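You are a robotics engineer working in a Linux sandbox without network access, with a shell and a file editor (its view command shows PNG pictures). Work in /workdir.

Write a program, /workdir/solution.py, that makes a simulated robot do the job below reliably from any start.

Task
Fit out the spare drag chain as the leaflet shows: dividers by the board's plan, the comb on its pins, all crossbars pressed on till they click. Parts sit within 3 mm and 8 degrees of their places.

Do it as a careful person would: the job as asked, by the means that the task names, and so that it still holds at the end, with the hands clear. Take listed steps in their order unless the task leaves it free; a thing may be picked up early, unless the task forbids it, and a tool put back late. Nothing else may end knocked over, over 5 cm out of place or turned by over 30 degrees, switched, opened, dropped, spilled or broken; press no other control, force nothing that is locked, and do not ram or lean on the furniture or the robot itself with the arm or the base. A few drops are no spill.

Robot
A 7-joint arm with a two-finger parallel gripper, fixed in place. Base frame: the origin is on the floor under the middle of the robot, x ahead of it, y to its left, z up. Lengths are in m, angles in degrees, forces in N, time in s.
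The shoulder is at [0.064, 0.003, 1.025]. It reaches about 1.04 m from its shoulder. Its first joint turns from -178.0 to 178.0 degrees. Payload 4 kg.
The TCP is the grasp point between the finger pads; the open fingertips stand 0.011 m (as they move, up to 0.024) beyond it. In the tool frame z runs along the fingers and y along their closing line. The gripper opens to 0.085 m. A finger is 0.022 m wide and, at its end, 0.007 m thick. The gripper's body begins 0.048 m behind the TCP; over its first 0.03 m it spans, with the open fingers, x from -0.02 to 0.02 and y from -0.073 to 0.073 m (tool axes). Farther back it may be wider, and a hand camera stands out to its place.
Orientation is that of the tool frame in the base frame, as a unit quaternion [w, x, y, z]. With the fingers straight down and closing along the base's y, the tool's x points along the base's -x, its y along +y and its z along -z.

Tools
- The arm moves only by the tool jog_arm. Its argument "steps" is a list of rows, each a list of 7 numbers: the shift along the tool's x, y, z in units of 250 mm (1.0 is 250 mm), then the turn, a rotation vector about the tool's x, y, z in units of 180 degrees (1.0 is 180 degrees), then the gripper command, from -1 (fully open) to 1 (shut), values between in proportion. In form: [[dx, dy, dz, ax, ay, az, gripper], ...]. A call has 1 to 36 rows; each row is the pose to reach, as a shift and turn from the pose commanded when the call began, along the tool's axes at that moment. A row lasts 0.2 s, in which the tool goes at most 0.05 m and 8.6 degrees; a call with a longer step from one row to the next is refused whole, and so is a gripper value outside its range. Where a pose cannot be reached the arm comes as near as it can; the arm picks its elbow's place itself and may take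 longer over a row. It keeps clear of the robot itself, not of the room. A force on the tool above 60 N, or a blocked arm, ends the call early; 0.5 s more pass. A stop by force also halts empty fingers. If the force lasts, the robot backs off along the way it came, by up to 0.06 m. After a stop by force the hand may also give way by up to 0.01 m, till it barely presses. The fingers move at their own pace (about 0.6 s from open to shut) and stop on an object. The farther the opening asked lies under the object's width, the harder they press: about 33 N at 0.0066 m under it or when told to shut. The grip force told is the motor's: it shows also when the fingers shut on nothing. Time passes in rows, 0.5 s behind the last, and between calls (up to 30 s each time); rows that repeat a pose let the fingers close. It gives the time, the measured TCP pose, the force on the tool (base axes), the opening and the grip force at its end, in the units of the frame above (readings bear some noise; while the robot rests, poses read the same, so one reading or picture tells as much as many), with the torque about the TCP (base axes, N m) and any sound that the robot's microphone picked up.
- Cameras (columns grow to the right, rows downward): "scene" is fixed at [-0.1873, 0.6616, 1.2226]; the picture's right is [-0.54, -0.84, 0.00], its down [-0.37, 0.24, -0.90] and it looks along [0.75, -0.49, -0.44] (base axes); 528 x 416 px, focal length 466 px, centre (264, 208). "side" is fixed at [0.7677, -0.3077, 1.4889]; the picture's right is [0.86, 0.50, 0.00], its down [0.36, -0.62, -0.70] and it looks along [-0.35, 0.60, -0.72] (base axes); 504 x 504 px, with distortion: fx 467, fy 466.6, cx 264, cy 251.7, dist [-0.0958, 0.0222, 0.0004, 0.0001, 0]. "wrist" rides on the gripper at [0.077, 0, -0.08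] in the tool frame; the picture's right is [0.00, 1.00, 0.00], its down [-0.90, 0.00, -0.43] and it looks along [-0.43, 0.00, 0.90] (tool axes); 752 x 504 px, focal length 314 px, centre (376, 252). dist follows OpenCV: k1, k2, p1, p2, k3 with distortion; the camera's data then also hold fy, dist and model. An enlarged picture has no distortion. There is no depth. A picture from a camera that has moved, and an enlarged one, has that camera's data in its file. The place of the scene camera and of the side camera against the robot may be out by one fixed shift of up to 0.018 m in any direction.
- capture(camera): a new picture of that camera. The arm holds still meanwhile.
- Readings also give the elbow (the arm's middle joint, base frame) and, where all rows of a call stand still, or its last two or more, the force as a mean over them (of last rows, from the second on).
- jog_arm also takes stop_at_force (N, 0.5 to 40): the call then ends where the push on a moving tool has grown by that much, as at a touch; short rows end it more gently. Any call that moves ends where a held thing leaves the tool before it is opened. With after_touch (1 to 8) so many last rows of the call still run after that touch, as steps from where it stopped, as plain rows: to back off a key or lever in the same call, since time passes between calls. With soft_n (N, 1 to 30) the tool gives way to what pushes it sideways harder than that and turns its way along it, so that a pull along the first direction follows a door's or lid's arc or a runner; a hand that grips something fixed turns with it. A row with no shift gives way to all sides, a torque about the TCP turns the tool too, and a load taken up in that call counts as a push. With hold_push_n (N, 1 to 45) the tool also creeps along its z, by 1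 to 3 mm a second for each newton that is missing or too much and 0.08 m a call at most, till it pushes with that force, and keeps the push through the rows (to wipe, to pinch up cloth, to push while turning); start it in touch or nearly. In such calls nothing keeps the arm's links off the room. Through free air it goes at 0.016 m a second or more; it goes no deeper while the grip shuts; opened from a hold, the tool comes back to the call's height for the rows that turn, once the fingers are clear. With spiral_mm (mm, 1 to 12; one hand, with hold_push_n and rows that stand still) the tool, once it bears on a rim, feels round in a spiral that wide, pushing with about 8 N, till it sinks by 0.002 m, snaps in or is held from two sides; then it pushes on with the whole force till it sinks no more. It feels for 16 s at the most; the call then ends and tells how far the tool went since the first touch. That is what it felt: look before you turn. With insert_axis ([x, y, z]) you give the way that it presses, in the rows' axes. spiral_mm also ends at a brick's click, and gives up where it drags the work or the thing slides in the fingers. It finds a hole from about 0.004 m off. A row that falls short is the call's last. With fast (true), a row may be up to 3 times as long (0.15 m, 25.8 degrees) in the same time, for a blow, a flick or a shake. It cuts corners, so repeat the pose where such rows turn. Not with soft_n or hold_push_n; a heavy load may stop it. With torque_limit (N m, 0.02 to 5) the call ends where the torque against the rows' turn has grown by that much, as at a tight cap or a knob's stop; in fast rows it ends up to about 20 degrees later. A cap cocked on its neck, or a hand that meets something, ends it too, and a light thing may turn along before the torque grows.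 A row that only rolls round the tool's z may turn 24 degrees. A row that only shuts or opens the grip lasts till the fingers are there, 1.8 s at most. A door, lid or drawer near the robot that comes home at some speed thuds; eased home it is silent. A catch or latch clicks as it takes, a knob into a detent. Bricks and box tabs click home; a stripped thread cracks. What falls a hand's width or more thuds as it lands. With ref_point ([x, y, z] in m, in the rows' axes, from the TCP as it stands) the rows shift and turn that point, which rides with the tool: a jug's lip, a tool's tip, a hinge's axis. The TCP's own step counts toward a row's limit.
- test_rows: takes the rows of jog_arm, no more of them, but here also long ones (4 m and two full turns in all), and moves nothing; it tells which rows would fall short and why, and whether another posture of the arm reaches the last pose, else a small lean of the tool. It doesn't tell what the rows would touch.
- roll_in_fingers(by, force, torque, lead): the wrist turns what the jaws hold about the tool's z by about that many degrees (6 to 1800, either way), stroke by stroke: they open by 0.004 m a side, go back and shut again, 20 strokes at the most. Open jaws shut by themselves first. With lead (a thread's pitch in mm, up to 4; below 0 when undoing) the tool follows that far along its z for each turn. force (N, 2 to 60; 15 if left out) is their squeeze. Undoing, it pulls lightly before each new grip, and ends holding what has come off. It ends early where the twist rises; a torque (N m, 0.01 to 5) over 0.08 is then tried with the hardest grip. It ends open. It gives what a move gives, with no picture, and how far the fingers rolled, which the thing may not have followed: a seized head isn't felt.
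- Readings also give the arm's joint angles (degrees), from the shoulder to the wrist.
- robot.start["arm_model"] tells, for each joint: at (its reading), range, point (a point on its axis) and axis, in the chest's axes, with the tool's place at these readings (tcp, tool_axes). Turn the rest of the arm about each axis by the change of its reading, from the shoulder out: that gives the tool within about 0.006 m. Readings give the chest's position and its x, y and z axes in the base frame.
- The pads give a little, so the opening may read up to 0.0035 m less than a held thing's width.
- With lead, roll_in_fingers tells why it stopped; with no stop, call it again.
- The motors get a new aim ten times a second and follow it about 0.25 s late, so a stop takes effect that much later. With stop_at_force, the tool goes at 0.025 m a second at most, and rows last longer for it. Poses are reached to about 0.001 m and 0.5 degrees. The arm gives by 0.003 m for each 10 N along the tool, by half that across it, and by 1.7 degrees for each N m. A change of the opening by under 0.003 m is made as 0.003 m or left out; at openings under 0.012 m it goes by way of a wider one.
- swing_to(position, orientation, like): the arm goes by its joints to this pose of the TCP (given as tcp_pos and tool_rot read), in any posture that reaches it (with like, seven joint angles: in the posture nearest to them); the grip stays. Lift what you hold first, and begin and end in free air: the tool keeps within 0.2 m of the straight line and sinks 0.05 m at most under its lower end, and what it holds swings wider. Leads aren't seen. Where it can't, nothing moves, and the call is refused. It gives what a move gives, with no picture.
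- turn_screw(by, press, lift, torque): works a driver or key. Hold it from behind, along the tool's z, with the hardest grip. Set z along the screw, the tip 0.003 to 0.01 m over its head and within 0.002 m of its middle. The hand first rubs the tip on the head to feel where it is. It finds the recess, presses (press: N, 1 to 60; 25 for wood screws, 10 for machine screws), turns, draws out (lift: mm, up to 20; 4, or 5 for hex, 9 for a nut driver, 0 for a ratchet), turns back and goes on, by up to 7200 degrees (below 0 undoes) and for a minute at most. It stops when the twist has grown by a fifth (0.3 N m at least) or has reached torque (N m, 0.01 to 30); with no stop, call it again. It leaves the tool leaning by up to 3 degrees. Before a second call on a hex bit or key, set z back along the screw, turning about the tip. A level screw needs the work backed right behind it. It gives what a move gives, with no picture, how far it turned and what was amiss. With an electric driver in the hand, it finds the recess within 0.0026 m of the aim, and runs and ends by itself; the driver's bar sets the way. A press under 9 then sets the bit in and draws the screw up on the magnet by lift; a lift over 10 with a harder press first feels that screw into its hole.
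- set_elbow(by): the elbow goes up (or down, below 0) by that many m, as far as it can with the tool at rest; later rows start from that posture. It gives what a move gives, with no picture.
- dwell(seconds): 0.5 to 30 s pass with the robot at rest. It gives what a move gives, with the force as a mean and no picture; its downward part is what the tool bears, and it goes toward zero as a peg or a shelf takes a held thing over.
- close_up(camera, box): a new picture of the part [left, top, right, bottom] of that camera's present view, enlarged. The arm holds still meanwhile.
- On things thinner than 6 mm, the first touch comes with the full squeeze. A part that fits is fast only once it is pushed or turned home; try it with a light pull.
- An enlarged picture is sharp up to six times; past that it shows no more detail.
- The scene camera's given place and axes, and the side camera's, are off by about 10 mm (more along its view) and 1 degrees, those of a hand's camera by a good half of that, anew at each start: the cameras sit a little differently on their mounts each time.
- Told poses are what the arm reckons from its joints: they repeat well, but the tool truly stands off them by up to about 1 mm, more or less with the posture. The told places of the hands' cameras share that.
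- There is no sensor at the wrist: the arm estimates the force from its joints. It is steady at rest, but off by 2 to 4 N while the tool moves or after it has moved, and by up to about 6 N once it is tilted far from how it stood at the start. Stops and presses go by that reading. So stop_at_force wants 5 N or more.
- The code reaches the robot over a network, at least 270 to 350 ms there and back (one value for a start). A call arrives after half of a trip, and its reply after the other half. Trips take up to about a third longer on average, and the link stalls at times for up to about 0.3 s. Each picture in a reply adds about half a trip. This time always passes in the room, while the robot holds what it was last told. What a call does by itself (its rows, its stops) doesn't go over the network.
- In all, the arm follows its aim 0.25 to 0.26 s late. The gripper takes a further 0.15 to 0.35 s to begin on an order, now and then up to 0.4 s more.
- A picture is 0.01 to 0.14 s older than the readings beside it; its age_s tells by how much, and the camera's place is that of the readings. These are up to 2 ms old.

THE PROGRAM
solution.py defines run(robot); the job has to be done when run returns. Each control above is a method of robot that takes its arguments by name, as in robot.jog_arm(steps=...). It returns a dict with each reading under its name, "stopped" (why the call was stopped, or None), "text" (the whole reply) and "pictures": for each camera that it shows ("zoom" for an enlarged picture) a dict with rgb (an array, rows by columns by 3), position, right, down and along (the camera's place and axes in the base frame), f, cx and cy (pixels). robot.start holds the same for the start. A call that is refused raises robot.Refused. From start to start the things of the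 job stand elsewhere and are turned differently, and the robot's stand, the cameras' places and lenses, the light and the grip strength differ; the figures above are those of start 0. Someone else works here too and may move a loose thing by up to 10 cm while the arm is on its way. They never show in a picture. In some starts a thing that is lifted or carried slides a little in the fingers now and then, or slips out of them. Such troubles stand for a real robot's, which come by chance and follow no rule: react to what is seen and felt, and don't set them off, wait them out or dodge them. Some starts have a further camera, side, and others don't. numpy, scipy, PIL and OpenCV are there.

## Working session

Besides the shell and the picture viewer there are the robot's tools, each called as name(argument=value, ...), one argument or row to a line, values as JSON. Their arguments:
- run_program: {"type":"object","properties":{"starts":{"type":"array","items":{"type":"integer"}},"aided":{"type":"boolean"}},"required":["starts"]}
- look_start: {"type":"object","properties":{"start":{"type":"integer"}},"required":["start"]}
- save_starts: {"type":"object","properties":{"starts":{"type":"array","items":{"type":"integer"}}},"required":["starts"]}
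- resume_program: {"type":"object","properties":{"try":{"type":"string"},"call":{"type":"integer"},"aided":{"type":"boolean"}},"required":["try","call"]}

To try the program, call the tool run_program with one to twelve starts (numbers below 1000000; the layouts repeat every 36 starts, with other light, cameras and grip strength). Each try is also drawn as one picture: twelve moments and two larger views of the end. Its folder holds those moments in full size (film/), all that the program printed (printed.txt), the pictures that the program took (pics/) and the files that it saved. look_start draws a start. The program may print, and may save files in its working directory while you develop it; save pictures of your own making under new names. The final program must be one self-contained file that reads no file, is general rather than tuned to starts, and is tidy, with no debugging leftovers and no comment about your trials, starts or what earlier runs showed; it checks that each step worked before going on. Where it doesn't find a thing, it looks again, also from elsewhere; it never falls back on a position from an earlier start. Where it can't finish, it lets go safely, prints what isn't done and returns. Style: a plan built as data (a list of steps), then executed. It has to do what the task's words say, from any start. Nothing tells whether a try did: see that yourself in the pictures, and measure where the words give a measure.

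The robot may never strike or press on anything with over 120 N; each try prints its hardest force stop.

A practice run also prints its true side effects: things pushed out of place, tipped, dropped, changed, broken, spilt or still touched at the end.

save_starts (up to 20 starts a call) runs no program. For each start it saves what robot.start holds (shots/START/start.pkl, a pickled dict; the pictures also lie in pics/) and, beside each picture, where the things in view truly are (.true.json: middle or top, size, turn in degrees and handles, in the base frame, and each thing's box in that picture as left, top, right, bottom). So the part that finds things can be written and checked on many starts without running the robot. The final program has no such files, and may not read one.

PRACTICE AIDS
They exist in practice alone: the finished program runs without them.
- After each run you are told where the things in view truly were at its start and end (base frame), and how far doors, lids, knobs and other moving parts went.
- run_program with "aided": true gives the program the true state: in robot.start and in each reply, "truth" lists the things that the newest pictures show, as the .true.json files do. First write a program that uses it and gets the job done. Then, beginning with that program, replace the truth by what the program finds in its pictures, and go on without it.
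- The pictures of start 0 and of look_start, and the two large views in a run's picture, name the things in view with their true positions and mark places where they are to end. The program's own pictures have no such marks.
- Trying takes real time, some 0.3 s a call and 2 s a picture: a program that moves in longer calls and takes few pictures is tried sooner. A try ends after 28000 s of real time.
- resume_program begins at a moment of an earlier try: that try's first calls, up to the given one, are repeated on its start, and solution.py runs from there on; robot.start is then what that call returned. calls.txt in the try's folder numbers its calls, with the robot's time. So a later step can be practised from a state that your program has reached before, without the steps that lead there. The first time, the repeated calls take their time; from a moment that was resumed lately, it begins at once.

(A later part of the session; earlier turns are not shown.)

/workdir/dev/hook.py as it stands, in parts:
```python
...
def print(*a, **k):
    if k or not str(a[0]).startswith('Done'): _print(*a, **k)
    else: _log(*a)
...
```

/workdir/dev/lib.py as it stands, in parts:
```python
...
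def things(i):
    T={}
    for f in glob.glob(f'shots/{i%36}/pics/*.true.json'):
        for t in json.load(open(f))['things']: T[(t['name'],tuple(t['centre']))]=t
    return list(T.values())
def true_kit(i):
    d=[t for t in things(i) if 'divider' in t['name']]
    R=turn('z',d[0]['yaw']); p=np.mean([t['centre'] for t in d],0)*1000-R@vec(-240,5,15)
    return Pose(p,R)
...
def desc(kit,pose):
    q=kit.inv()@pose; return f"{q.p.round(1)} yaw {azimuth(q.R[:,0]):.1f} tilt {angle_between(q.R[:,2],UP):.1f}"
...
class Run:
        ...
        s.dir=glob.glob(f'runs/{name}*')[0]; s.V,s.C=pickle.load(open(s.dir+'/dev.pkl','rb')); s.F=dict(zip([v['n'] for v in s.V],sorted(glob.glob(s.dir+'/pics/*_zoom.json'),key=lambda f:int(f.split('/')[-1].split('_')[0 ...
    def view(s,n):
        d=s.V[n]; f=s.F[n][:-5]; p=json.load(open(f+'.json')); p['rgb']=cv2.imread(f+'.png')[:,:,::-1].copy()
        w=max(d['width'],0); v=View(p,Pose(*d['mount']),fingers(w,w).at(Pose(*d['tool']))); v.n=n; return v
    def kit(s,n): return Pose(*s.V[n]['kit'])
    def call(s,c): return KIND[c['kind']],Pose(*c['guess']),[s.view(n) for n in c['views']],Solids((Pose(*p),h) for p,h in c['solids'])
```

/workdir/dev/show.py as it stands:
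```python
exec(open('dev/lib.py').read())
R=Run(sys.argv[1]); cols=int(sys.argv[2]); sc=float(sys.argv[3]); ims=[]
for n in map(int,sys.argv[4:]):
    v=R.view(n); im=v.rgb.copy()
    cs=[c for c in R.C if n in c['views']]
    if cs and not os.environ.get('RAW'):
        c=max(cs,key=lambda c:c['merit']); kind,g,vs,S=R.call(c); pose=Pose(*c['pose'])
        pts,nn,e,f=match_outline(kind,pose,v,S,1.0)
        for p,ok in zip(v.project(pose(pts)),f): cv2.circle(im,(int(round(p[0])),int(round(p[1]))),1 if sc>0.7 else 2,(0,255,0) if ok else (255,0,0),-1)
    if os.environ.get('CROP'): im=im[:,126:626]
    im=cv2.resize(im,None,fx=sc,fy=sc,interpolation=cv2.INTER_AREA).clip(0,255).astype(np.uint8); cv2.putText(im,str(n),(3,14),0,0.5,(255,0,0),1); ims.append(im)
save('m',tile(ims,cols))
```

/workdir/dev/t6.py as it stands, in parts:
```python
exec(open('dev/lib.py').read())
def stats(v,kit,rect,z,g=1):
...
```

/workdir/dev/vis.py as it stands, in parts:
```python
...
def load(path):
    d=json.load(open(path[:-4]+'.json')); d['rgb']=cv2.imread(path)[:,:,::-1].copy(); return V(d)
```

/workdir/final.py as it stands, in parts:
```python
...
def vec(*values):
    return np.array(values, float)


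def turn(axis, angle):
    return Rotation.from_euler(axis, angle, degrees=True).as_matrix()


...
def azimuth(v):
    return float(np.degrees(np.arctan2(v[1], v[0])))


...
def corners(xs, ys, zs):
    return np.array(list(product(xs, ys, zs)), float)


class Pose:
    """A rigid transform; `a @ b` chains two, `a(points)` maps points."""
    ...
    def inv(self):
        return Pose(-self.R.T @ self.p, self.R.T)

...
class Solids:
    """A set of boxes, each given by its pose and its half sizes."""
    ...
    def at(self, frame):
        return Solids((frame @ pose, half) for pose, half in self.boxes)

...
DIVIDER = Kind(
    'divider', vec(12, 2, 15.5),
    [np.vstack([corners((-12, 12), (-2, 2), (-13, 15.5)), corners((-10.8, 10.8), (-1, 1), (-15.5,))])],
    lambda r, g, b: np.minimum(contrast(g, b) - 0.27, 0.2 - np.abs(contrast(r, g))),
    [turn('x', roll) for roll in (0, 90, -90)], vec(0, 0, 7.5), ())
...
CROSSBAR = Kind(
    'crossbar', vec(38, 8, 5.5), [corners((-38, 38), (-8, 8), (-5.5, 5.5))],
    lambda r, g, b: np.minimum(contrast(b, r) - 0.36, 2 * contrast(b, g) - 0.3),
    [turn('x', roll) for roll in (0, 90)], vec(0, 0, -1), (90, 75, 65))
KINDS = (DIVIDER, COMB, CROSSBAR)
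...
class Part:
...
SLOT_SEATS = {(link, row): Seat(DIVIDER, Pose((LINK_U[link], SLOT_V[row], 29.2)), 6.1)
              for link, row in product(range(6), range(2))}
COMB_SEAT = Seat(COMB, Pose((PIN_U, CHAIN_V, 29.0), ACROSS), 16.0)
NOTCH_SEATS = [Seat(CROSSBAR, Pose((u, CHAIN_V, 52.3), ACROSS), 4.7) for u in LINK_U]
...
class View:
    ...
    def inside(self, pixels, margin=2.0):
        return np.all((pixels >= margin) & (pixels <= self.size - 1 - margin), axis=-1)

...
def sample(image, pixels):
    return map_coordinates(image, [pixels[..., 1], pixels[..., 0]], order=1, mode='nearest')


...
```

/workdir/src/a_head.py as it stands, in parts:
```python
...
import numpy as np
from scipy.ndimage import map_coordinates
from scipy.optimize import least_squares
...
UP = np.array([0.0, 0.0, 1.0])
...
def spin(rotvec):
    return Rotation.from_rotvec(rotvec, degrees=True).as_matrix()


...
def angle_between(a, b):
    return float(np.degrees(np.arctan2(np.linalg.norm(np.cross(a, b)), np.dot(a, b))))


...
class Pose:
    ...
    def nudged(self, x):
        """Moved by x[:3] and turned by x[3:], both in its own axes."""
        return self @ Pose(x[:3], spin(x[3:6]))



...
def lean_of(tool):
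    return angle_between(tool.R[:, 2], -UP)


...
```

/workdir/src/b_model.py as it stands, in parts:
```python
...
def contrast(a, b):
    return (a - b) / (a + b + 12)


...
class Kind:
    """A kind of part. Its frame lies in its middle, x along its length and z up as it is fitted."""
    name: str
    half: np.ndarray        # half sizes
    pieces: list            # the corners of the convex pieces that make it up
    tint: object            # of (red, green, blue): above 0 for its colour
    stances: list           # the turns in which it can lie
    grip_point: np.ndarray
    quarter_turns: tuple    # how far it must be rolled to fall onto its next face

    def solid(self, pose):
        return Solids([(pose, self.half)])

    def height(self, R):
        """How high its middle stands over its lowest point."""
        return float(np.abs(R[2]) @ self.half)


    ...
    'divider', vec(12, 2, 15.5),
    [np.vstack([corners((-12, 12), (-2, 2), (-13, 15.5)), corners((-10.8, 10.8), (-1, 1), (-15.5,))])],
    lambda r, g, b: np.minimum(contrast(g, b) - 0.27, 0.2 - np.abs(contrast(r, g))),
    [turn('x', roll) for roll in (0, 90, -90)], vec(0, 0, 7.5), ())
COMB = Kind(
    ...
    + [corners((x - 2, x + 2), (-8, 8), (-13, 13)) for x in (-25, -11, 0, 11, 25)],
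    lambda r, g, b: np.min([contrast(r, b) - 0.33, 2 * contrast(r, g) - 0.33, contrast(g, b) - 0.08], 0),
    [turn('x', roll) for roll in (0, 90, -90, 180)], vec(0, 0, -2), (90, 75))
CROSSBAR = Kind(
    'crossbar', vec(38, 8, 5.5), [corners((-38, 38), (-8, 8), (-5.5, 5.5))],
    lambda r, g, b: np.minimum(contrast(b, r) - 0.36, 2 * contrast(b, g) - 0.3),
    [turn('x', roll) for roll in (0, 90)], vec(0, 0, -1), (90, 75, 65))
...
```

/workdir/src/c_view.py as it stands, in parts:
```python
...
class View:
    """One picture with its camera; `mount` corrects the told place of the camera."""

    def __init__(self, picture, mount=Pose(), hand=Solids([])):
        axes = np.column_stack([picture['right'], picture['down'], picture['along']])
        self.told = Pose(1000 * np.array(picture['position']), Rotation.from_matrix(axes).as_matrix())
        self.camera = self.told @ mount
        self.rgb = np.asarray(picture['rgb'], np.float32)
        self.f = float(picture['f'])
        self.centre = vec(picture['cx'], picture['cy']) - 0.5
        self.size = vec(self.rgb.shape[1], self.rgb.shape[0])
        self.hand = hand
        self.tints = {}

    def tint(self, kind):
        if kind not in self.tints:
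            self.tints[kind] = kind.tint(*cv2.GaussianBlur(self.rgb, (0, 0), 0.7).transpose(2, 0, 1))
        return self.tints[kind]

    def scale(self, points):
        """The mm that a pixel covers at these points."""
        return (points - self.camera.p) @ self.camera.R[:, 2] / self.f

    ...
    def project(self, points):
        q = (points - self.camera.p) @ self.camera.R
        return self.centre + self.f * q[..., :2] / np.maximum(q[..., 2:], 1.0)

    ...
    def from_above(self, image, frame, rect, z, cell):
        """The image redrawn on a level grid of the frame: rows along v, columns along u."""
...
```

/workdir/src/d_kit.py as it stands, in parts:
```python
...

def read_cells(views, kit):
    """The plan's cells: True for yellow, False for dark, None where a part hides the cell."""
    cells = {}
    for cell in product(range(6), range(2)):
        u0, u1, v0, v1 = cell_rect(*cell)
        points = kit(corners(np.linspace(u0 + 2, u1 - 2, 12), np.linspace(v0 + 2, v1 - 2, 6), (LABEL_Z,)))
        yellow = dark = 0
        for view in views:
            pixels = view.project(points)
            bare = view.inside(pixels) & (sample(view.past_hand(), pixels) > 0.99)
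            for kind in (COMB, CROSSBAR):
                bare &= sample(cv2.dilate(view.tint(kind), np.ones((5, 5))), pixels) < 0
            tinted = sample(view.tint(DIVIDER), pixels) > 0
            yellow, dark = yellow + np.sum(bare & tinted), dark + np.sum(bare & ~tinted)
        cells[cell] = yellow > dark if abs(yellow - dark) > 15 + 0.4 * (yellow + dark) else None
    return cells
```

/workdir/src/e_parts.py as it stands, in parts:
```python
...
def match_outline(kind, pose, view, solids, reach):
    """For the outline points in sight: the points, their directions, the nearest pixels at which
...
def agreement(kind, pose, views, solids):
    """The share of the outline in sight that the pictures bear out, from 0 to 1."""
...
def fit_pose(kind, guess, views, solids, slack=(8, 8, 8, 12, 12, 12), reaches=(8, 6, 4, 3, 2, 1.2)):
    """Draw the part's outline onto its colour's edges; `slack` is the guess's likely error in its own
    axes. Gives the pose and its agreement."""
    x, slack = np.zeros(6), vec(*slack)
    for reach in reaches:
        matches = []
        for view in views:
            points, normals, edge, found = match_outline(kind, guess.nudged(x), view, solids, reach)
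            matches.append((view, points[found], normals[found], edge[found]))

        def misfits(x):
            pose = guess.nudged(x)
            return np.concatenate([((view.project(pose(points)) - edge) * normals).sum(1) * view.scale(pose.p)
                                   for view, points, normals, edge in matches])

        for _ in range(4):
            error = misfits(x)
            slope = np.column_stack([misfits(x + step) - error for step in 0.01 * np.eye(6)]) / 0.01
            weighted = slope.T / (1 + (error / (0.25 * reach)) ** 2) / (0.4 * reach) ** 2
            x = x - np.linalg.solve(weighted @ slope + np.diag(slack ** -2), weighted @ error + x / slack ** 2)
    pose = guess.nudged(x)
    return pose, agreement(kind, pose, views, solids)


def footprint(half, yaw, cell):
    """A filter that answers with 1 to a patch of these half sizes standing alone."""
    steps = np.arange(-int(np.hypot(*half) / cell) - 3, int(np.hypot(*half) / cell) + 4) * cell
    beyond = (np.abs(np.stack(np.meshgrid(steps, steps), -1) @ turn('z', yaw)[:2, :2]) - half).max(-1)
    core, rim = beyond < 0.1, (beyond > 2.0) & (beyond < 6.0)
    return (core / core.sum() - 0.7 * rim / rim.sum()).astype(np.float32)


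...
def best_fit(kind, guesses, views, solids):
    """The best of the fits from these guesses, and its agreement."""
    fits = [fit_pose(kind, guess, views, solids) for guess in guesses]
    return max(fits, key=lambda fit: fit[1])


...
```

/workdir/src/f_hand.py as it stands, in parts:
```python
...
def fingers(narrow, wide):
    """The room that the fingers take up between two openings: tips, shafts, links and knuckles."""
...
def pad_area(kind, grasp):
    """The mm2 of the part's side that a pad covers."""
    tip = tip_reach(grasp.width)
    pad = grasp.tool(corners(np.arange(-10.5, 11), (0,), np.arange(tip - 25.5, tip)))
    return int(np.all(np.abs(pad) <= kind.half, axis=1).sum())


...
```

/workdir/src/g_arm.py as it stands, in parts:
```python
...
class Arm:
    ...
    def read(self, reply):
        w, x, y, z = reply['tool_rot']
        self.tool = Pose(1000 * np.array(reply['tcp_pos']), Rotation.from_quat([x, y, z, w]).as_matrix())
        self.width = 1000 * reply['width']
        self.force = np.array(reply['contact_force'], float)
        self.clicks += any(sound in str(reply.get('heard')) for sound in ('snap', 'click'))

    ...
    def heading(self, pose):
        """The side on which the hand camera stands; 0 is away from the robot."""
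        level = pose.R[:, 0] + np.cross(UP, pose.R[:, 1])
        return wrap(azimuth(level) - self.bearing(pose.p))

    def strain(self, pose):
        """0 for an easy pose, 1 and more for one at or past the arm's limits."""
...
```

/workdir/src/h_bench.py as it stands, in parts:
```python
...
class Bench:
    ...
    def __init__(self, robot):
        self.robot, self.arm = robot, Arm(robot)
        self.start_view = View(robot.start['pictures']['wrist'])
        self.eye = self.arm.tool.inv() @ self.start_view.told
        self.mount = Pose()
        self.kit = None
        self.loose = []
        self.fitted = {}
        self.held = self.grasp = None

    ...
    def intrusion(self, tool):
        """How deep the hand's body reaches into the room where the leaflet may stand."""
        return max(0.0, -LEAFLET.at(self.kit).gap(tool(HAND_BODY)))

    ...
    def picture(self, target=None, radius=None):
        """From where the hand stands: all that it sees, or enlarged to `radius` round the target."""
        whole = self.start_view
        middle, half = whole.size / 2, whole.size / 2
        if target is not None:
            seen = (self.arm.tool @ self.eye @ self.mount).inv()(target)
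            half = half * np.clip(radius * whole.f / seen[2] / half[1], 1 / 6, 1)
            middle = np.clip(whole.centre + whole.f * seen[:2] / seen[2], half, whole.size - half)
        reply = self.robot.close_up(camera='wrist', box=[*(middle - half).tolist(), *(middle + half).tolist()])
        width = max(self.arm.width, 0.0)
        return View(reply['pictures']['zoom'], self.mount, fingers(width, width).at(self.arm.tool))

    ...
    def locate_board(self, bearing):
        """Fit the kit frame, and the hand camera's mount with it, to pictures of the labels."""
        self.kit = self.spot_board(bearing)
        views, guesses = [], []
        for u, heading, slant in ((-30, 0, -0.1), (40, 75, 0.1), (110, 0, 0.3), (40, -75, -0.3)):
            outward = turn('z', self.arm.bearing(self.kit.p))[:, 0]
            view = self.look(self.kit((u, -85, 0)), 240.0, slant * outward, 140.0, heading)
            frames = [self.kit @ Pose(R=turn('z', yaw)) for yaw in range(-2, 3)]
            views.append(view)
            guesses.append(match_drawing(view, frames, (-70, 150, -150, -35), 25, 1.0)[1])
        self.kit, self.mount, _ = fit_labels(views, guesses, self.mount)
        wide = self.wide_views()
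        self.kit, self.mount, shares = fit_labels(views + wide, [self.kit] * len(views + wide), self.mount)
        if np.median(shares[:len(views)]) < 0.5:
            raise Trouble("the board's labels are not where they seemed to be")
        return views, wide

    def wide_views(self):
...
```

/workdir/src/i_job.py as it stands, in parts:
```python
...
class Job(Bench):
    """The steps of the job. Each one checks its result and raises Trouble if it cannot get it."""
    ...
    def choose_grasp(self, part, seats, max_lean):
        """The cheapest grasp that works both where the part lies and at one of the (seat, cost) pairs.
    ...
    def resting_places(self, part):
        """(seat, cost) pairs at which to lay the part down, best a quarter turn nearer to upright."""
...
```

```bash
cd /workdir; python3 - <<'E'
s=open('src/b_model.py').read()
s=s.replace("np.minimum(contrast(g, b) - 0.27, 0.2 - np.abs(contrast(r, g)))","np.minimum(contrast(g, b) - 0.22, 0.22 - np.abs(contrast(r, g) - 0.02))")
s=s.replace("np.min([contrast(r, b) - 0.33, 2 * contrast(r, g) - 0.33, contrast(g, b) - 0.08], 0)","np.min([contrast(r, b) - 0.24, 1.2 * contrast(r, g) - 0.5 * contrast(g, b) - 0.05,\n                            contrast(g, b) - 0.25 * contrast(r, g)], 0)")
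s=s.replace("np.minimum(contrast(b, r) - 0.36, 2 * contrast(b, g) - 0.3)","np.minimum(contrast(b, r) - 0.13, 1.6 * contrast(b, g) - 0.13)")
s=s.replace("# of (red, green, blue): above 0 for its colour","# of (red, green, blue), the board being grey: above 0 for its colour")
s=s.replace("vec(38, 8, 5.5), [corners((-38, 38), (-8, 8), (-5.5, 5.5))]","vec(38, 8, 5), [corners((-38, 38), (-8, 8), (-5, 5))]")
s=s.replace("[np.vstack([corners((-12, 12), (-2, 2), (-13, 15.5)), corners((-10.8, 10.8), (-1, 1), (-15.5,))])]","[np.vstack([corners((-12, 12), (-1.9, 1.9), (-14.3, 14.3)), corners((-10.8, 10.8), (-1.7, 1.7), (-15.5, 15.5))])]")
s=s.replace("[turn('x', roll) for roll in (0, 90, -90)], vec(0, 0, 7.5)","[turn('x', roll) for roll in (0, 90)], vec(0, 0, 7.5)")
open('src/b_model.py','w').write(s)
s=open('src/c_view.py').read()
s=s.replace('''    def tint(self, kind):
        if kind not in self.tints:
            self.tints[kind] = kind.tint(*cv2.GaussianBlur(self.rgb, (0, 0), 0.7).transpose(2, 0, 1))
''','''    def tint(self, kind):
        if kind not in self.tints:
            self.tints[kind] = kind.tint(*cv2.GaussianBlur(self.rgb * self.gains, (0, 0), 0.8).transpose(2, 0, 1))
''').replace("hand=Solids([])):","hand=Solids([]), gains=1.0):").replace("        self.hand = hand\n","        self.hand, self.gains = hand, gains\n")
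s=s.replace('''`mount` corrects the told place of the camera."""''','''`mount` corrects the camera's told place, `gains` its colour cast."""''')
open('src/c_view.py','w').write(s)
s=open('src/d_kit.py').read()
s=s.replace('''def read_cells(''','''def white_balance(views, kit):
    """The gains that turn the board's top grey."""
    drawn = [view.from_above(view.rgb, kit, (-160, 260, -145, -25), 0, 4.0) for view in views]
    colours = np.vstack([image[seen] for image, seen in drawn])
    colours = colours[(colours.min(1) > 50) & (colours.max(1) < 245)]
    return np.median(colours.mean(1, keepdims=True) / colours, axis=0).astype(np.float32)


def read_cells(''')
open('src/d_kit.py','w').write(s)
s=open('src/h_bench.py').read()
s=s.replace("        self.mount = Pose()\n","        self.mount, self.gains = Pose(), 1.0\n").replace("fingers(width, width).at(self.arm.tool))","fingers(width, width).at(self.arm.tool), self.gains)")
s=s.replace('''        return views, wide
''','''        self.gains = white_balance(wide, self.kit)
        for view in views + wide:
            view.gains = self.gains
        return views, wide
''')
open('src/h_bench.py','w').write(s)
s=open('dev/lib.py').read()
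s=s.replace("; v.n=n; return v","; v.n=n; v.gains=getattr(s,'gains',1.0); return v")
s=s.replace("    def view(s,n):","        ns=list(s.V)[5:8]; s.gains=white_balance([s.view(n) for n in ns],s.kit(list(s.V)[9]))\n    def view(s,n):")
open('dev/lib.py','w').write(s)
E
cat > dev/refit.py <<'E'
exec(open('dev/lib.py').read())
R=Run(sys.argv[1]); name=sys.argv[2]; print(R.gains)
seen=set()
for c in R.C:
    if c['kind']!=name or len(c['views'])>2: continue
    key=tuple(c['views'])
    if key in seen: continue
    seen.add(key); kind,g,vs,S=R.call(c); kit=R.kit(key[0])
    gs=[Pose(*d['guess']) for d in R.C if tuple(d['views'])==key]
    fits=[fit_pose(kind,g,vs,S,*c['args']) for g in gs]; pose,m=max(fits,key=lambda f:f[1])
    bias=[]
    for v in vs:
        pts,n,e,f=match_outline(kind,pose,v,S,1.0); bias.append(np.mean((((e-v.project(pose(pts)))*n).sum(1)*v.scale(pose.p))[f]))
    q=kit.inv()@pose
    T=[t for t in R.V[key[-1]]['truth'] if name in t['name']]; t=min(T,key=lambda t:np.linalg.norm(1000*np.array(t['centre'])-pose.p)) if T else None
    print(key,c['by'],q.p.round(1),f"yaw {azimuth(q.R[:,0]):.1f} pitch {np.degrees(np.arcsin(q.R[2,0])):.1f} roll {azimuth(q.R[2,::-1]):.1f}",np.array([f[1] for f in fits]),'bias',np.array(bias),t and ((1000*np.array(t['centre'])-pose.p)@kit.R).round(1),t and t['tilt'])
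    for d in R.C:
        if tuple(d['views'])==key: d['pose']=(pose.p,pose.R)
E
python3 dev/refit.py 013 crossbar | head -18;  python3 dev/refit.py 013 comb;  python3 dev/refit.py 013 divider | head -9
```

```text
[1.08 1.   0.93]
(197, 199) best_fit [162.9 -37.1   5.6] yaw 0.3 pitch 0.1 roll 0.2 [0.68 0.96 0.68] bias [0.04 0.02] [-0.2  0.7 -0.6] 0
(201,) pick [161.6 -38.8  10.3] yaw 0.1 pitch 0.0 roll 87.4 [0.46] bias [0.11] [ 1.1  2.4 -5.4] 0
(210,) measure_hold [-135.6  -85.9   23.3] yaw 90.2 pitch -0.5 roll 43.8 [0.86] bias [0.02] [ 6.9  0.1 -3.3] 61
(218, 220) best_fit [205.4  70.2   6.8] yaw 90.0 pitch -0.2 roll 0.8 [0.98 0.98 0.68] bias [ 0.03 -0.02] [-1.   0.1 -1.9] 0
(222,) pick [205.4  69.9   5.9] yaw 90.3 pitch -0.1 roll -8.2 [0.67] bias [0.38] [-1.   0.4 -1. ] 0
(231,) measure_hold [-108.8   42.9   72.7] yaw 90.0 pitch 1.7 roll 0.3 [0.8] bias [0.02] [-0.8 -0.8 -2.8] 4
(240, 242) is_seated [-108.5   40.1   53.7] yaw 90.1 pitch -0.1 roll 3.0 [0.88] bias [0.21 0.04] [-1.1  0.6 -0.8] 0
(244, 246) best_fit [245.4  69.6   5.9] yaw 90.1 pitch -0.0 roll 0.3 [0.85 0.97 0.67] bias [0.09 0.03] [-0.7  1.4 -1. ] 0
(248,) pick [245.5  69.5   5.1] yaw 90.1 pitch -0.3 roll -7.4 [0.62] bias [0.45] [-0.8  1.5 -0.2] 0
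(255,) measure_hold [ 44.4 -85.4  23.5] yaw 0.3 pitch 3.1 roll 0.3 [0.73] bias [-0.07] [-1.9  0.9 -3.6] 6
(262, 264) best_fit [ 42.3 -84.3   5.6] yaw 1.1 pitch 0.9 roll 2.6 [0.81 0.81 0.64] bias [-0.01 -0.03] [-0.5  0.5 -0.7] 0
(266,) pick [ 42.  -84.2   7.3] yaw 1.0 pitch 0.4 roll 88.2 [0.46] bias [-0.02] [-0.3  0.5 -2.3] 0
(275,) measure_hold [ 41.  -82.4  22.2] yaw -0.2 pitch -0.0 roll 89.9 [0.82] bias [0.03] [ 0.  -2.1 -3.3] 3
(284, 286) best_fit [ 39.8 -83.    5.8] yaw 0.3 pitch 0.3 roll 1.5 [0.6  0.79 0.6 ] bias [ 0.01 -0.02] [-0.2  1.3 -0.8] 0
(288,) pick [ 39.6 -82.8   7.2] yaw -0.1 pitch 0.3 roll 90.1 [0.47] bias [-0.02] [-0.   1.1 -2.3] 0
(297,) measure_hold [ 40.2 -81.4  21.8] yaw 0.5 pitch 0.1 roll 90.4 [0.84] bias [0.03] [ 0.1 -2.4 -3.8] 0
(306, 308) best_fit [ 40.7 -83.7   5.4] yaw 0.2 pitch 0.3 roll 2.9 [0.64 0.8  0.64] bias [0.03 0.02] [-0.4 -0.1 -0.4] 0
[1.08 1.   0.93]
(171, 173) best_fit [ -68.2 -179.1    4. ] yaw 145.8 pitch 0.3 roll 0.4 [0.97 0.97 0.38 0.41 0.58] bias [-0.1  -0.04] [-0.4  0.6 -0. ] 0
(175,) pick [ -67.8 -179.1    3.5] yaw 145.8 pitch -0.6 roll -0.4 [0.93] bias [0.12] [-0.8  0.6  0.4] 0
(184,) measure_hold [-149.3   41.1   57.3] yaw 89.2 pitch 0.2 roll 1.0 [0.84] bias [0.05] [ 0.1  1.  -0.3] 1
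(193, 195) is_seated [-149.1   40.5   29.2] yaw 90.6 pitch 0.4 roll 1.8 [0.83] bias [-0.13 -0.21] [-0.   0.2 -0.2] 0
[1.08 1.   0.93]
(21, 23) best_fit [-215.     5.    16.1] yaw 0.8 pitch -0.7 roll -0.3 [0.92 0.92 0.24 0.24] bias [-0.14 -0.08] [-0.6  0.4 -1.1] 0
(25,) pick [-214.5    5.9   15. ] yaw 0.1 pitch 0.2 roll 1.2 [0.89] bias [0.14] [-1.2 -0.5 -0.1] 0
(34,) measure_hold [-109.6   29.    50.2] yaw 0.0 pitch 0.9 roll -0.2 [0.93] bias [0.05] [-0.   0.4 -0.3] 1
(43, 45) is_seated [-109.4   28.7   30.7] yaw 0.5 pitch -0.5 roll -0.7 [0.93] bias [-0.05 -0.11] [-0.2  0.7 -1.8] 0
(47, 49) best_fit [-214.9   90.3   16.5] yaw 0.8 pitch -0.4 roll -0.3 [0.91 0.91 0.24 0.24] bias [-0.16 -0.08] [-0.   0.6 -1.6] 0
(51,) pick [-214.8   90.5   15.4] yaw -0.1 pitch -0.1 roll -0.0 [0.96] bias [0.07] [-0.1  0.5 -0.5] 0
(60,) measure_hold [-109.2   51.1   51.8] yaw 0.2 pitch 1.9 roll -0.2 [0.68] bias [0.01] [ 0.3  0.2 -0.8] 0
(67, 69) is_seated [-108.8   51.1   30.6] yaw 0.4 pitch -0.6 roll -0.4 [0.94] bias [-0.03 -0.11] [-0.1  0.2 -1.7] 0
```

```bash
cd /workdir; python3 - <<'E'
s=open('src/e_parts.py').read()
a=s.index('    x, slack = np.zeros(6), vec(*slack)'); b=s.index('def footprint')
s=s[:a]+'''    x, slack = np.zeros(7), vec(*slack, 0.02)       # the last is how far the colour spills over the edges
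    for reach in reaches:
        matches = []
        for view in views:
            points, normals, edge, found = match_outline(kind, guess.nudged(x), view, solids, reach)
            matches.append((view, points[found], normals[found], edge[found]))

        def misfits(x):
            pose = guess.nudged(x)
            return np.concatenate([((view.project(pose(points)) - edge) * normals).sum(1) * view.scale(pose.p)
                                   for view, points, normals, edge in matches]) + 10 * x[6]

        for _ in range(4):
            error = misfits(x)
            slope = np.column_stack([misfits(x + step) - error for step in 0.01 * np.eye(7)]) / 0.01
            weighted = slope.T / (1 + (error / (0.25 * reach)) ** 2) / (0.4 * reach) ** 2
            x = x - np.linalg.solve(weighted @ slope + np.diag(slack ** -2), weighted @ error + x / slack ** 2)
    pose = guess.nudged(x)
    return pose, agreement(kind, pose, views, solids)


'''+s[b:]
s=s.replace("vec(*slack, 0.02)","vec(*slack, 0.2)").replace(" + 10 * x[6]"," + x[6]")
s+='''

def ribs_seen(pose, views):
    """How clearly the views show ribs on a crossbar's face, were it lying so; about 1 for a bare face."""
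    height = CROSSBAR.half[2]
    ribbed, plain = [], []
    for view, end in product(views, (1, -1)):
        grid = corners(end * np.arange(8, 34, 0.15), np.linspace(-4, 4, 25), (height,)).reshape(-1, 25, 3)
        pixels = view.project(pose(grid))
        if view.inside(pixels).all() and angle_between(view.camera.p - pose.p, pose.R[:, 2]) < 65:
            profile = np.log(sample(view.rgb.sum(2), pixels).mean(1) + 10)
            dips = (gaussian_filter1d(profile, 5) - gaussian_filter1d(profile, 1)) ** 2
            ribbed.append(dips[-70:-5].mean())
            plain.append(dips[5:70].mean())
    return np.sqrt(np.sum(ribbed) / np.sum(plain)) if ribbed else None
'''
open('src/e_parts.py','w').write(s)
s=open('src/a_head.py').read()
s=s.replace("import map_coordinates","import gaussian_filter1d, map_coordinates")
open('src/a_head.py','w').write(s)
E
cat > dev/t7.py <<'E'
exec(open('dev/lib.py').read())
R=Run('013')
for key in [(197,199),(218,220),(244,246),(262,264),(284,286),(306,308)]:
    cs=[c for c in R.C if tuple(c['views'])==key]; kind,g,vs,S=R.call(cs[0])
    pose,m=best_fit(kind,[Pose(*c['guess']) for c in cs],vs,S)
    print(key,desc(R.kit(key[0]),pose),round(m,2),[ribs_seen(pose,[v]) for v in vs])
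E
python3 dev/t7.py; python3 dev/refit.py 013 divider | head -5
cat > dev/off.py <<'E'
exec(open('dev/lib.py').read())
class Fake:
    def __init__(s,i): s.start=pickle.load(open(f'shots/{i}/start.pkl','rb'))
def offline(i):
    j=Job(Fake(i)); j.kit=true_kit(i); j.loose=[]
    for t in things(i):
        for k in KINDS:
            if k.name in t['name']:
                R=turn('z',t['yaw']+(0 if k is DIVIDER else 90)); p=1000*np.array(t['centre']); q=j.kit.inv()(p)
                if t['tilt']>60: R=R@turn('x',90)
                elif t['tilt']>3:
                    n=vec(1,0,0) if abs(q[0])-310>abs(q[1])-150 else vec(0,np.sign(q[1]),0)
                    R=spin(t['tilt']*np.cross(UP,j.kit.R@n))@R
                j.loose.append(Part(k,Pose(p,R)))
    return j
def show(j,p,r):
    if not r: return 'NONE'
    g,seat,goal=r; a,b=p.pose@g.tool,goal@g.tool; q=j.kit.inv()@goal
    return f'w {g.width}/{g.opening} pad {pad_area(p.kind,g)} lean {lean_of(a):.0f}/{lean_of(b):.0f} head {j.arm.heading(a):.0f}/{j.arm.heading(b):.0f} strain {j.arm.strain(a):.1f}/{j.arm.strain(b):.1f} intr {j.intrusion(a):.0f}/{j.intrusion(b):.0f} to {q.p.round()} yaw {azimuth(q.R[:,0]):.0f} roll {azimuth(q.R[2,::-1]):.0f}'
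E
cat > dev/t8.py <<'E'
exec(open('dev/off.py').read())
for i in range(36):
    j=offline(i)
    for seat in [SLOT_SEATS[c] for c in [(0,0),(0,1),(2,1),(3,0),(5,0),(5,1)]]+[COMB_SEAT]+NOTCH_SEATS:
        p=min((p for p in j.loose if p.kind is seat.kind),key=lambda p:np.linalg.norm(p.pose.p-j.kit(seat.pose.p)))
        r=j.choose_grasp(p,[(seat,0)],32.0); odd=not r
        if not r: r=j.choose_grasp(p,j.resting_places(p),62.0)
        if r:
            g=r[0]; a=p.pose@g.tool
            odd|= g.width!=2*p.kind.half[1] or g.opening<g.width+10 or j.arm.strain(a)>0.7 or j.intrusion(a)>3 or pad_area(p.kind,g)<100 or lean_of(a)>24
        if odd: print(i,p.kind.name,desc(j.kit,p.pose),show(j,p,r))
        j.loose.remove(p); j.fitted[seat]=Part(p.kind,j.kit@seat.pose)
E
time python3 dev/t8.py
```

```text
(197, 199) [162.9 -37.1   5.5] yaw 0.3 tilt 0.4 0.96 [np.float32(6.8911724), np.float32(15.392902)]
(218, 220) [205.4  70.2   6.8] yaw 90.0 tilt 0.9 0.98 [np.float32(6.864143), np.float32(9.2316065)]
(244, 246) [245.4  69.7   5.9] yaw 90.1 tilt 0.4 0.97 [np.float32(10.913682), np.float32(10.300728)]
(262, 264) [ 42.3 -84.3   5.6] yaw 1.1 tilt 2.7 0.81 [np.float32(24.633234), np.float32(6.848761)]
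(284, 286) [ 39.8 -83.    5.7] yaw 0.3 tilt 1.6 0.79 [np.float32(13.9375305), np.float32(7.3385324)]
(306, 308) [ 40.7 -83.7   5.2] yaw 0.2 tilt 3.3 0.8 [np.float32(18.41043), np.float32(6.945441)]
[1.08 1.   0.93]
(21, 23) best_fit [-215.2    4.8   16.7] yaw 0.3 pitch -1.1 roll -1.0 [0.85 0.84 0.24 0.24] bias [-0.28 -0.24] [-0.5  0.6 -1.7] 0
(25,) pick [-214.6    5.8   15. ] yaw 0.4 pitch 0.2 roll 1.2 [0.84] bias [0.23] [-1.  -0.4 -0.1] 0
(34,) measure_hold [-109.1   28.9   49.6] yaw 0.0 pitch 0.9 roll -0.1 [0.91] bias [0.13] [-0.5  0.4  0.3] 1
(43, 45) is_seated [-109.4   28.8   31.1] yaw 0.2 pitch -0.5 roll -0.4 [0.89] bias [-0.15 -0.2 ] [-0.2  0.6 -2.2] 0
0 crossbar [162.9 -36.8   5. ] yaw 0.0 tilt 0.0 w 76.0/85.0 pad 64 lean 0/0 head 24/86 strain 0.0/0.0 intr 0/0 to [-109.   40.   52.] yaw 90 roll 0
4 crossbar [339.7  36.7  -4. ] yaw -105.0 tilt 0.0 w 16.0/28.0 pad 93 lean 10/10 head 14/7 strain 0.0/0.0 intr 0/0 to [65. 40. 52.] yaw -90 roll 0
7 crossbar [240.7 152.    5. ] yaw 32.5 tilt 19.0 w 16.0/28.0 pad 154 lean 16/15 head -27/11 strain 0.5/0.5 intr 39/0 to [22. 40. 52.] yaw 90 roll 0
8 crossbar [ 304.7 -164.5   -4. ] yaw 180.0 tilt 0.0 w 76.0/85.0 pad 64 lean 0/0 head 39/-82 strain 0.0/0.0 intr 0/0 to [109.  40.  52.] yaw 90 roll 0
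9 crossbar [239.8 180.   -4. ] yaw 1.0 tilt 0.0 w 16.0/28.0 pad 198 lean 0/0 head 100/-12 strain 0.1/0.0 intr 52/0 to [22. 40. 52.] yaw -90 roll 0
10 crossbar [111.  144.5   5. ] yaw 176.0 tilt 0.0 w 16.0/28.0 pad 169 lean 5/5 head -87/-14 strain 0.5/0.0 intr 15/0 to [-109.   40.   52.] yaw -90 roll 0
10 crossbar [250.3 176.4  -4. ] yaw 6.0 tilt 0.0 w 76.0/85.0 pad 16 lean 15/15 head 23/-87 strain 0.0/0.0 intr 31/0 to [65. 40. 52.] yaw -90 roll 0
11 crossbar [164.8 153.8   5. ] yaw 53.2 tilt 14.0 w 16.0/28.0 pad 128 lean 12/20 head -20/-5 strain 0.4/0.5 intr 23/0 to [-65.  40.  52.] yaw 90 roll 0
14 crossbar [182.8 142.9   5. ] yaw -149.0 tilt 0.0 w 16.0/28.0 pad 135 lean 15/15 head -51/-20 strain 0.0/0.0 intr 4/0 to [-109.   40.   52.] yaw -90 roll 0
14 crossbar [329.9  92.   -1. ] yaw -23.0 tilt 90.0 w 76.0/85.0 pad 60 lean 0/0 head -0/-27 strain 0.0/0.0 intr 0/0 to [-130.  -85.    8.] yaw 0 roll 90
17 crossbar [251.8 172.9   2. ] yaw 124.3 tilt 9.0 w 16.0/28.0 pad 77 lean 33/40 head -126/74 strain 0.5/0.0 intr 0/0 to [-130.  -85.    5.] yaw 0 roll 0
17 crossbar [330.3  90.2   2. ] yaw 144.7 tilt 9.0 w 76.0/85.0 pad 30 lean 9/10 head -7/102 strain 0.4/0.0 intr 0/0 to [109.  40.  52.] yaw -90 roll 0
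18 crossbar [253.8 170.7   2. ] yaw 131.4 tilt 10.0 w 16.0/28.0 pad 107 lean 19/25 head -121/-1 strain 0.2/0.0 intr 23/0 to [22. 40. 52.] yaw -90 roll 0
19 divider [-264.7   89.9   15. ] yaw 0.0 tilt 0.0 w 4.0/16.0 pad 299 lean 25/25 head 67/98 strain 0.6/0.0 intr 0/0 to [109.  29.  29.] yaw 0 roll 0
23 comb [ -33.3 -172.2   -1. ] yaw -164.0 tilt 90.0 w 54.0/66.0 pad 143 lean 30/45 head 6/-111 strain 0.0/0.0 intr 0/0 to [-130.  -85.   15.] yaw 90 roll 15
26 crossbar [ 199.7 -159.9    2. ] yaw -14.0 tilt 21.0 w 16.0/28.0 pad 101 lean 25/10 head 104/-0 strain 0.2/0.0 intr 0/0 to [-22.  40.  52.] yaw -90 roll 0
26 crossbar [331.2  39.5   2. ] yaw 143.7 tilt 9.0 w 76.0/85.0 pad 30 lean 9/10 head -8/-83 strain 0.4/0.0 intr 0/0 to [65. 40. 52.] yaw 90 roll 0
28 crossbar [185.7 155.4   4. ] yaw 32.8 tilt 17.0 w 16.0/28.0 pad 161 lean 21/25 head -45/-14 strain 0.9/0.7 intr 33/0 to [-65.  40.  52.] yaw 90 roll 0
28 crossbar [294.6 149.7   5. ] yaw -13.0 tilt 0.0 w 76.0/85.0 pad 30 lean 10/10 head 4/93 strain 0.0/0.0 intr 16/0 to [109.  40.  52.] yaw 90 roll 0
29 crossbar [314.3 118.7   5. ] yaw 138.1 tilt 14.0 w 76.0/85.0 pad 8 lean 15/20 head -13/-78 strain 0.4/0.0 intr 0/0 to [65. 40. 52.] yaw 90 roll 0
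30 divider [-265.3   90.4   15. ] yaw 0.0 tilt 0.0 w 4.0/16.0 pad 299 lean 25/25 head 67/98 strain 0.6/0.0 intr 0/0 to [109.  29.  29.] yaw 0 roll 0
31 crossbar [332.   85.6  -4. ] yaw -76.0 tilt 0.0 w 16.0/21.0 pad 132 lean 0/0 head 34/-3 strain 0.0/0.0 intr 0/0 to [109.  40.  52.] yaw -90 roll 0
32 crossbar [167.9 147.    5. ] yaw -169.0 tilt 0.0 w 16.0/28.0 pad 151 lean 10/10 head 122/-5 strain 0.1/0.0 intr 16/0 to [-109.   40.   52.] yaw 90 roll 0
34 crossbar [238.9 148.1   5. ] yaw 157.0 tilt 0.0 w 16.0/28.0 pad 151 lean 10/10 head -91/-0 strain 0.4/0.0 intr 15/0 to [-22.  40.  52.] yaw -90 roll 0
35 crossbar [188.4 163.3  -1. ] yaw -87.0 tilt 90.0 NONE
real	1m45.419s
user	1m45.362s
sys	0m0.180s
```

```bash
cd /workdir; cat > dev/t7.py <<'E'
exec(open('dev/lib.py').read())
R=Run('013')
keys=[]
for c in R.C:
    if c['kind']=='divider' and tuple(c['views']) not in [k for k,_ in keys]: keys.append((tuple(c['views']),c))
data=[(R.call(c),c,R.kit(k[0])) for k,c in keys]
def model(h,e,b): return [np.vstack([corners((-12,12),(b-2,2-b),(e-h,h-e)),corners((b-12,12-b),(-2,2),(e-h,h-e)),corners((e-12,12-e),(-2,2),(b-h,h-b)),corners((e-12,12-e),(b-2,2-b),(-h,h))])]
for h,e,b in [(15.5,1.2,.5),(15.5,1.0,.7),(16,1.2,.5),(15.5,0.8,0.4),(15.5,1.5,0.8)]:
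    DIVIDER.pieces=model(h,e,b); out={}
    for (kind,g,vs,S),c,kit in data:
        pose,m=fit_pose(kind,g,vs,S,*c['args']); bias=[]
        for v in vs:
            pts,n,e_,f=match_outline(kind,pose,v,S,1.0); bias.append(np.mean((((e_-v.project(pose(pts)))*n).sum(1)*v.scale(pose.p))[f]))
        out.setdefault(c['by'],[]).append([kit.inv()(pose.p)[2] if c['by']!='measure_hold' else (g.inv()@pose).p[2],m,np.mean(bias)])
    print(h,e,b,{k:np.mean(v,0) for k,v in out.items()})
E
python3 dev/t7.py; CROP=1 python3 dev/show.py 013 3 0.9 21 23 25 43 45 60
```

```text
15.5 1.2 0.5 {'best_fit': array([16.45,  0.95, -0.11]), 'pick': array([15.41,  0.96,  0.1 ]), 'measure_hold': array([0.93, 0.84, 0.03]), 'is_seated': array([30.57,  0.96, -0.03])}
15.5 1.0 0.7 {'best_fit': array([16.45,  0.96, -0.05]), 'pick': array([15.41,  0.95,  0.11]), 'measure_hold': array([0.67, 0.84, 0.04]), 'is_seated': array([30.6 ,  0.95,  0.04])}
16 1.2 0.5 {'best_fit': array([15.96,  0.94, -0.12]), 'pick': array([15.4 ,  0.96,  0.08]), 'measure_hold': array([0.32, 0.84, 0.03]), 'is_seated': array([30.09,  0.96, -0.04])}
15.5 0.8 0.4 {'best_fit': array([16.43,  0.92, -0.16]), 'pick': array([15.4 ,  0.96,  0.09]), 'measure_hold': array([0.38, 0.84, 0.03]), 'is_seated': array([30.55,  0.95, -0.08])}
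15.5 1.5 0.8 {'best_fit': array([16.49,  0.97, -0.01]), 'pick': array([15.42,  0.95,  0.12]), 'measure_hold': array([1.35, 0.86, 0.05]), 'is_seated': array([30.64,  0.95,  0.07])}
```

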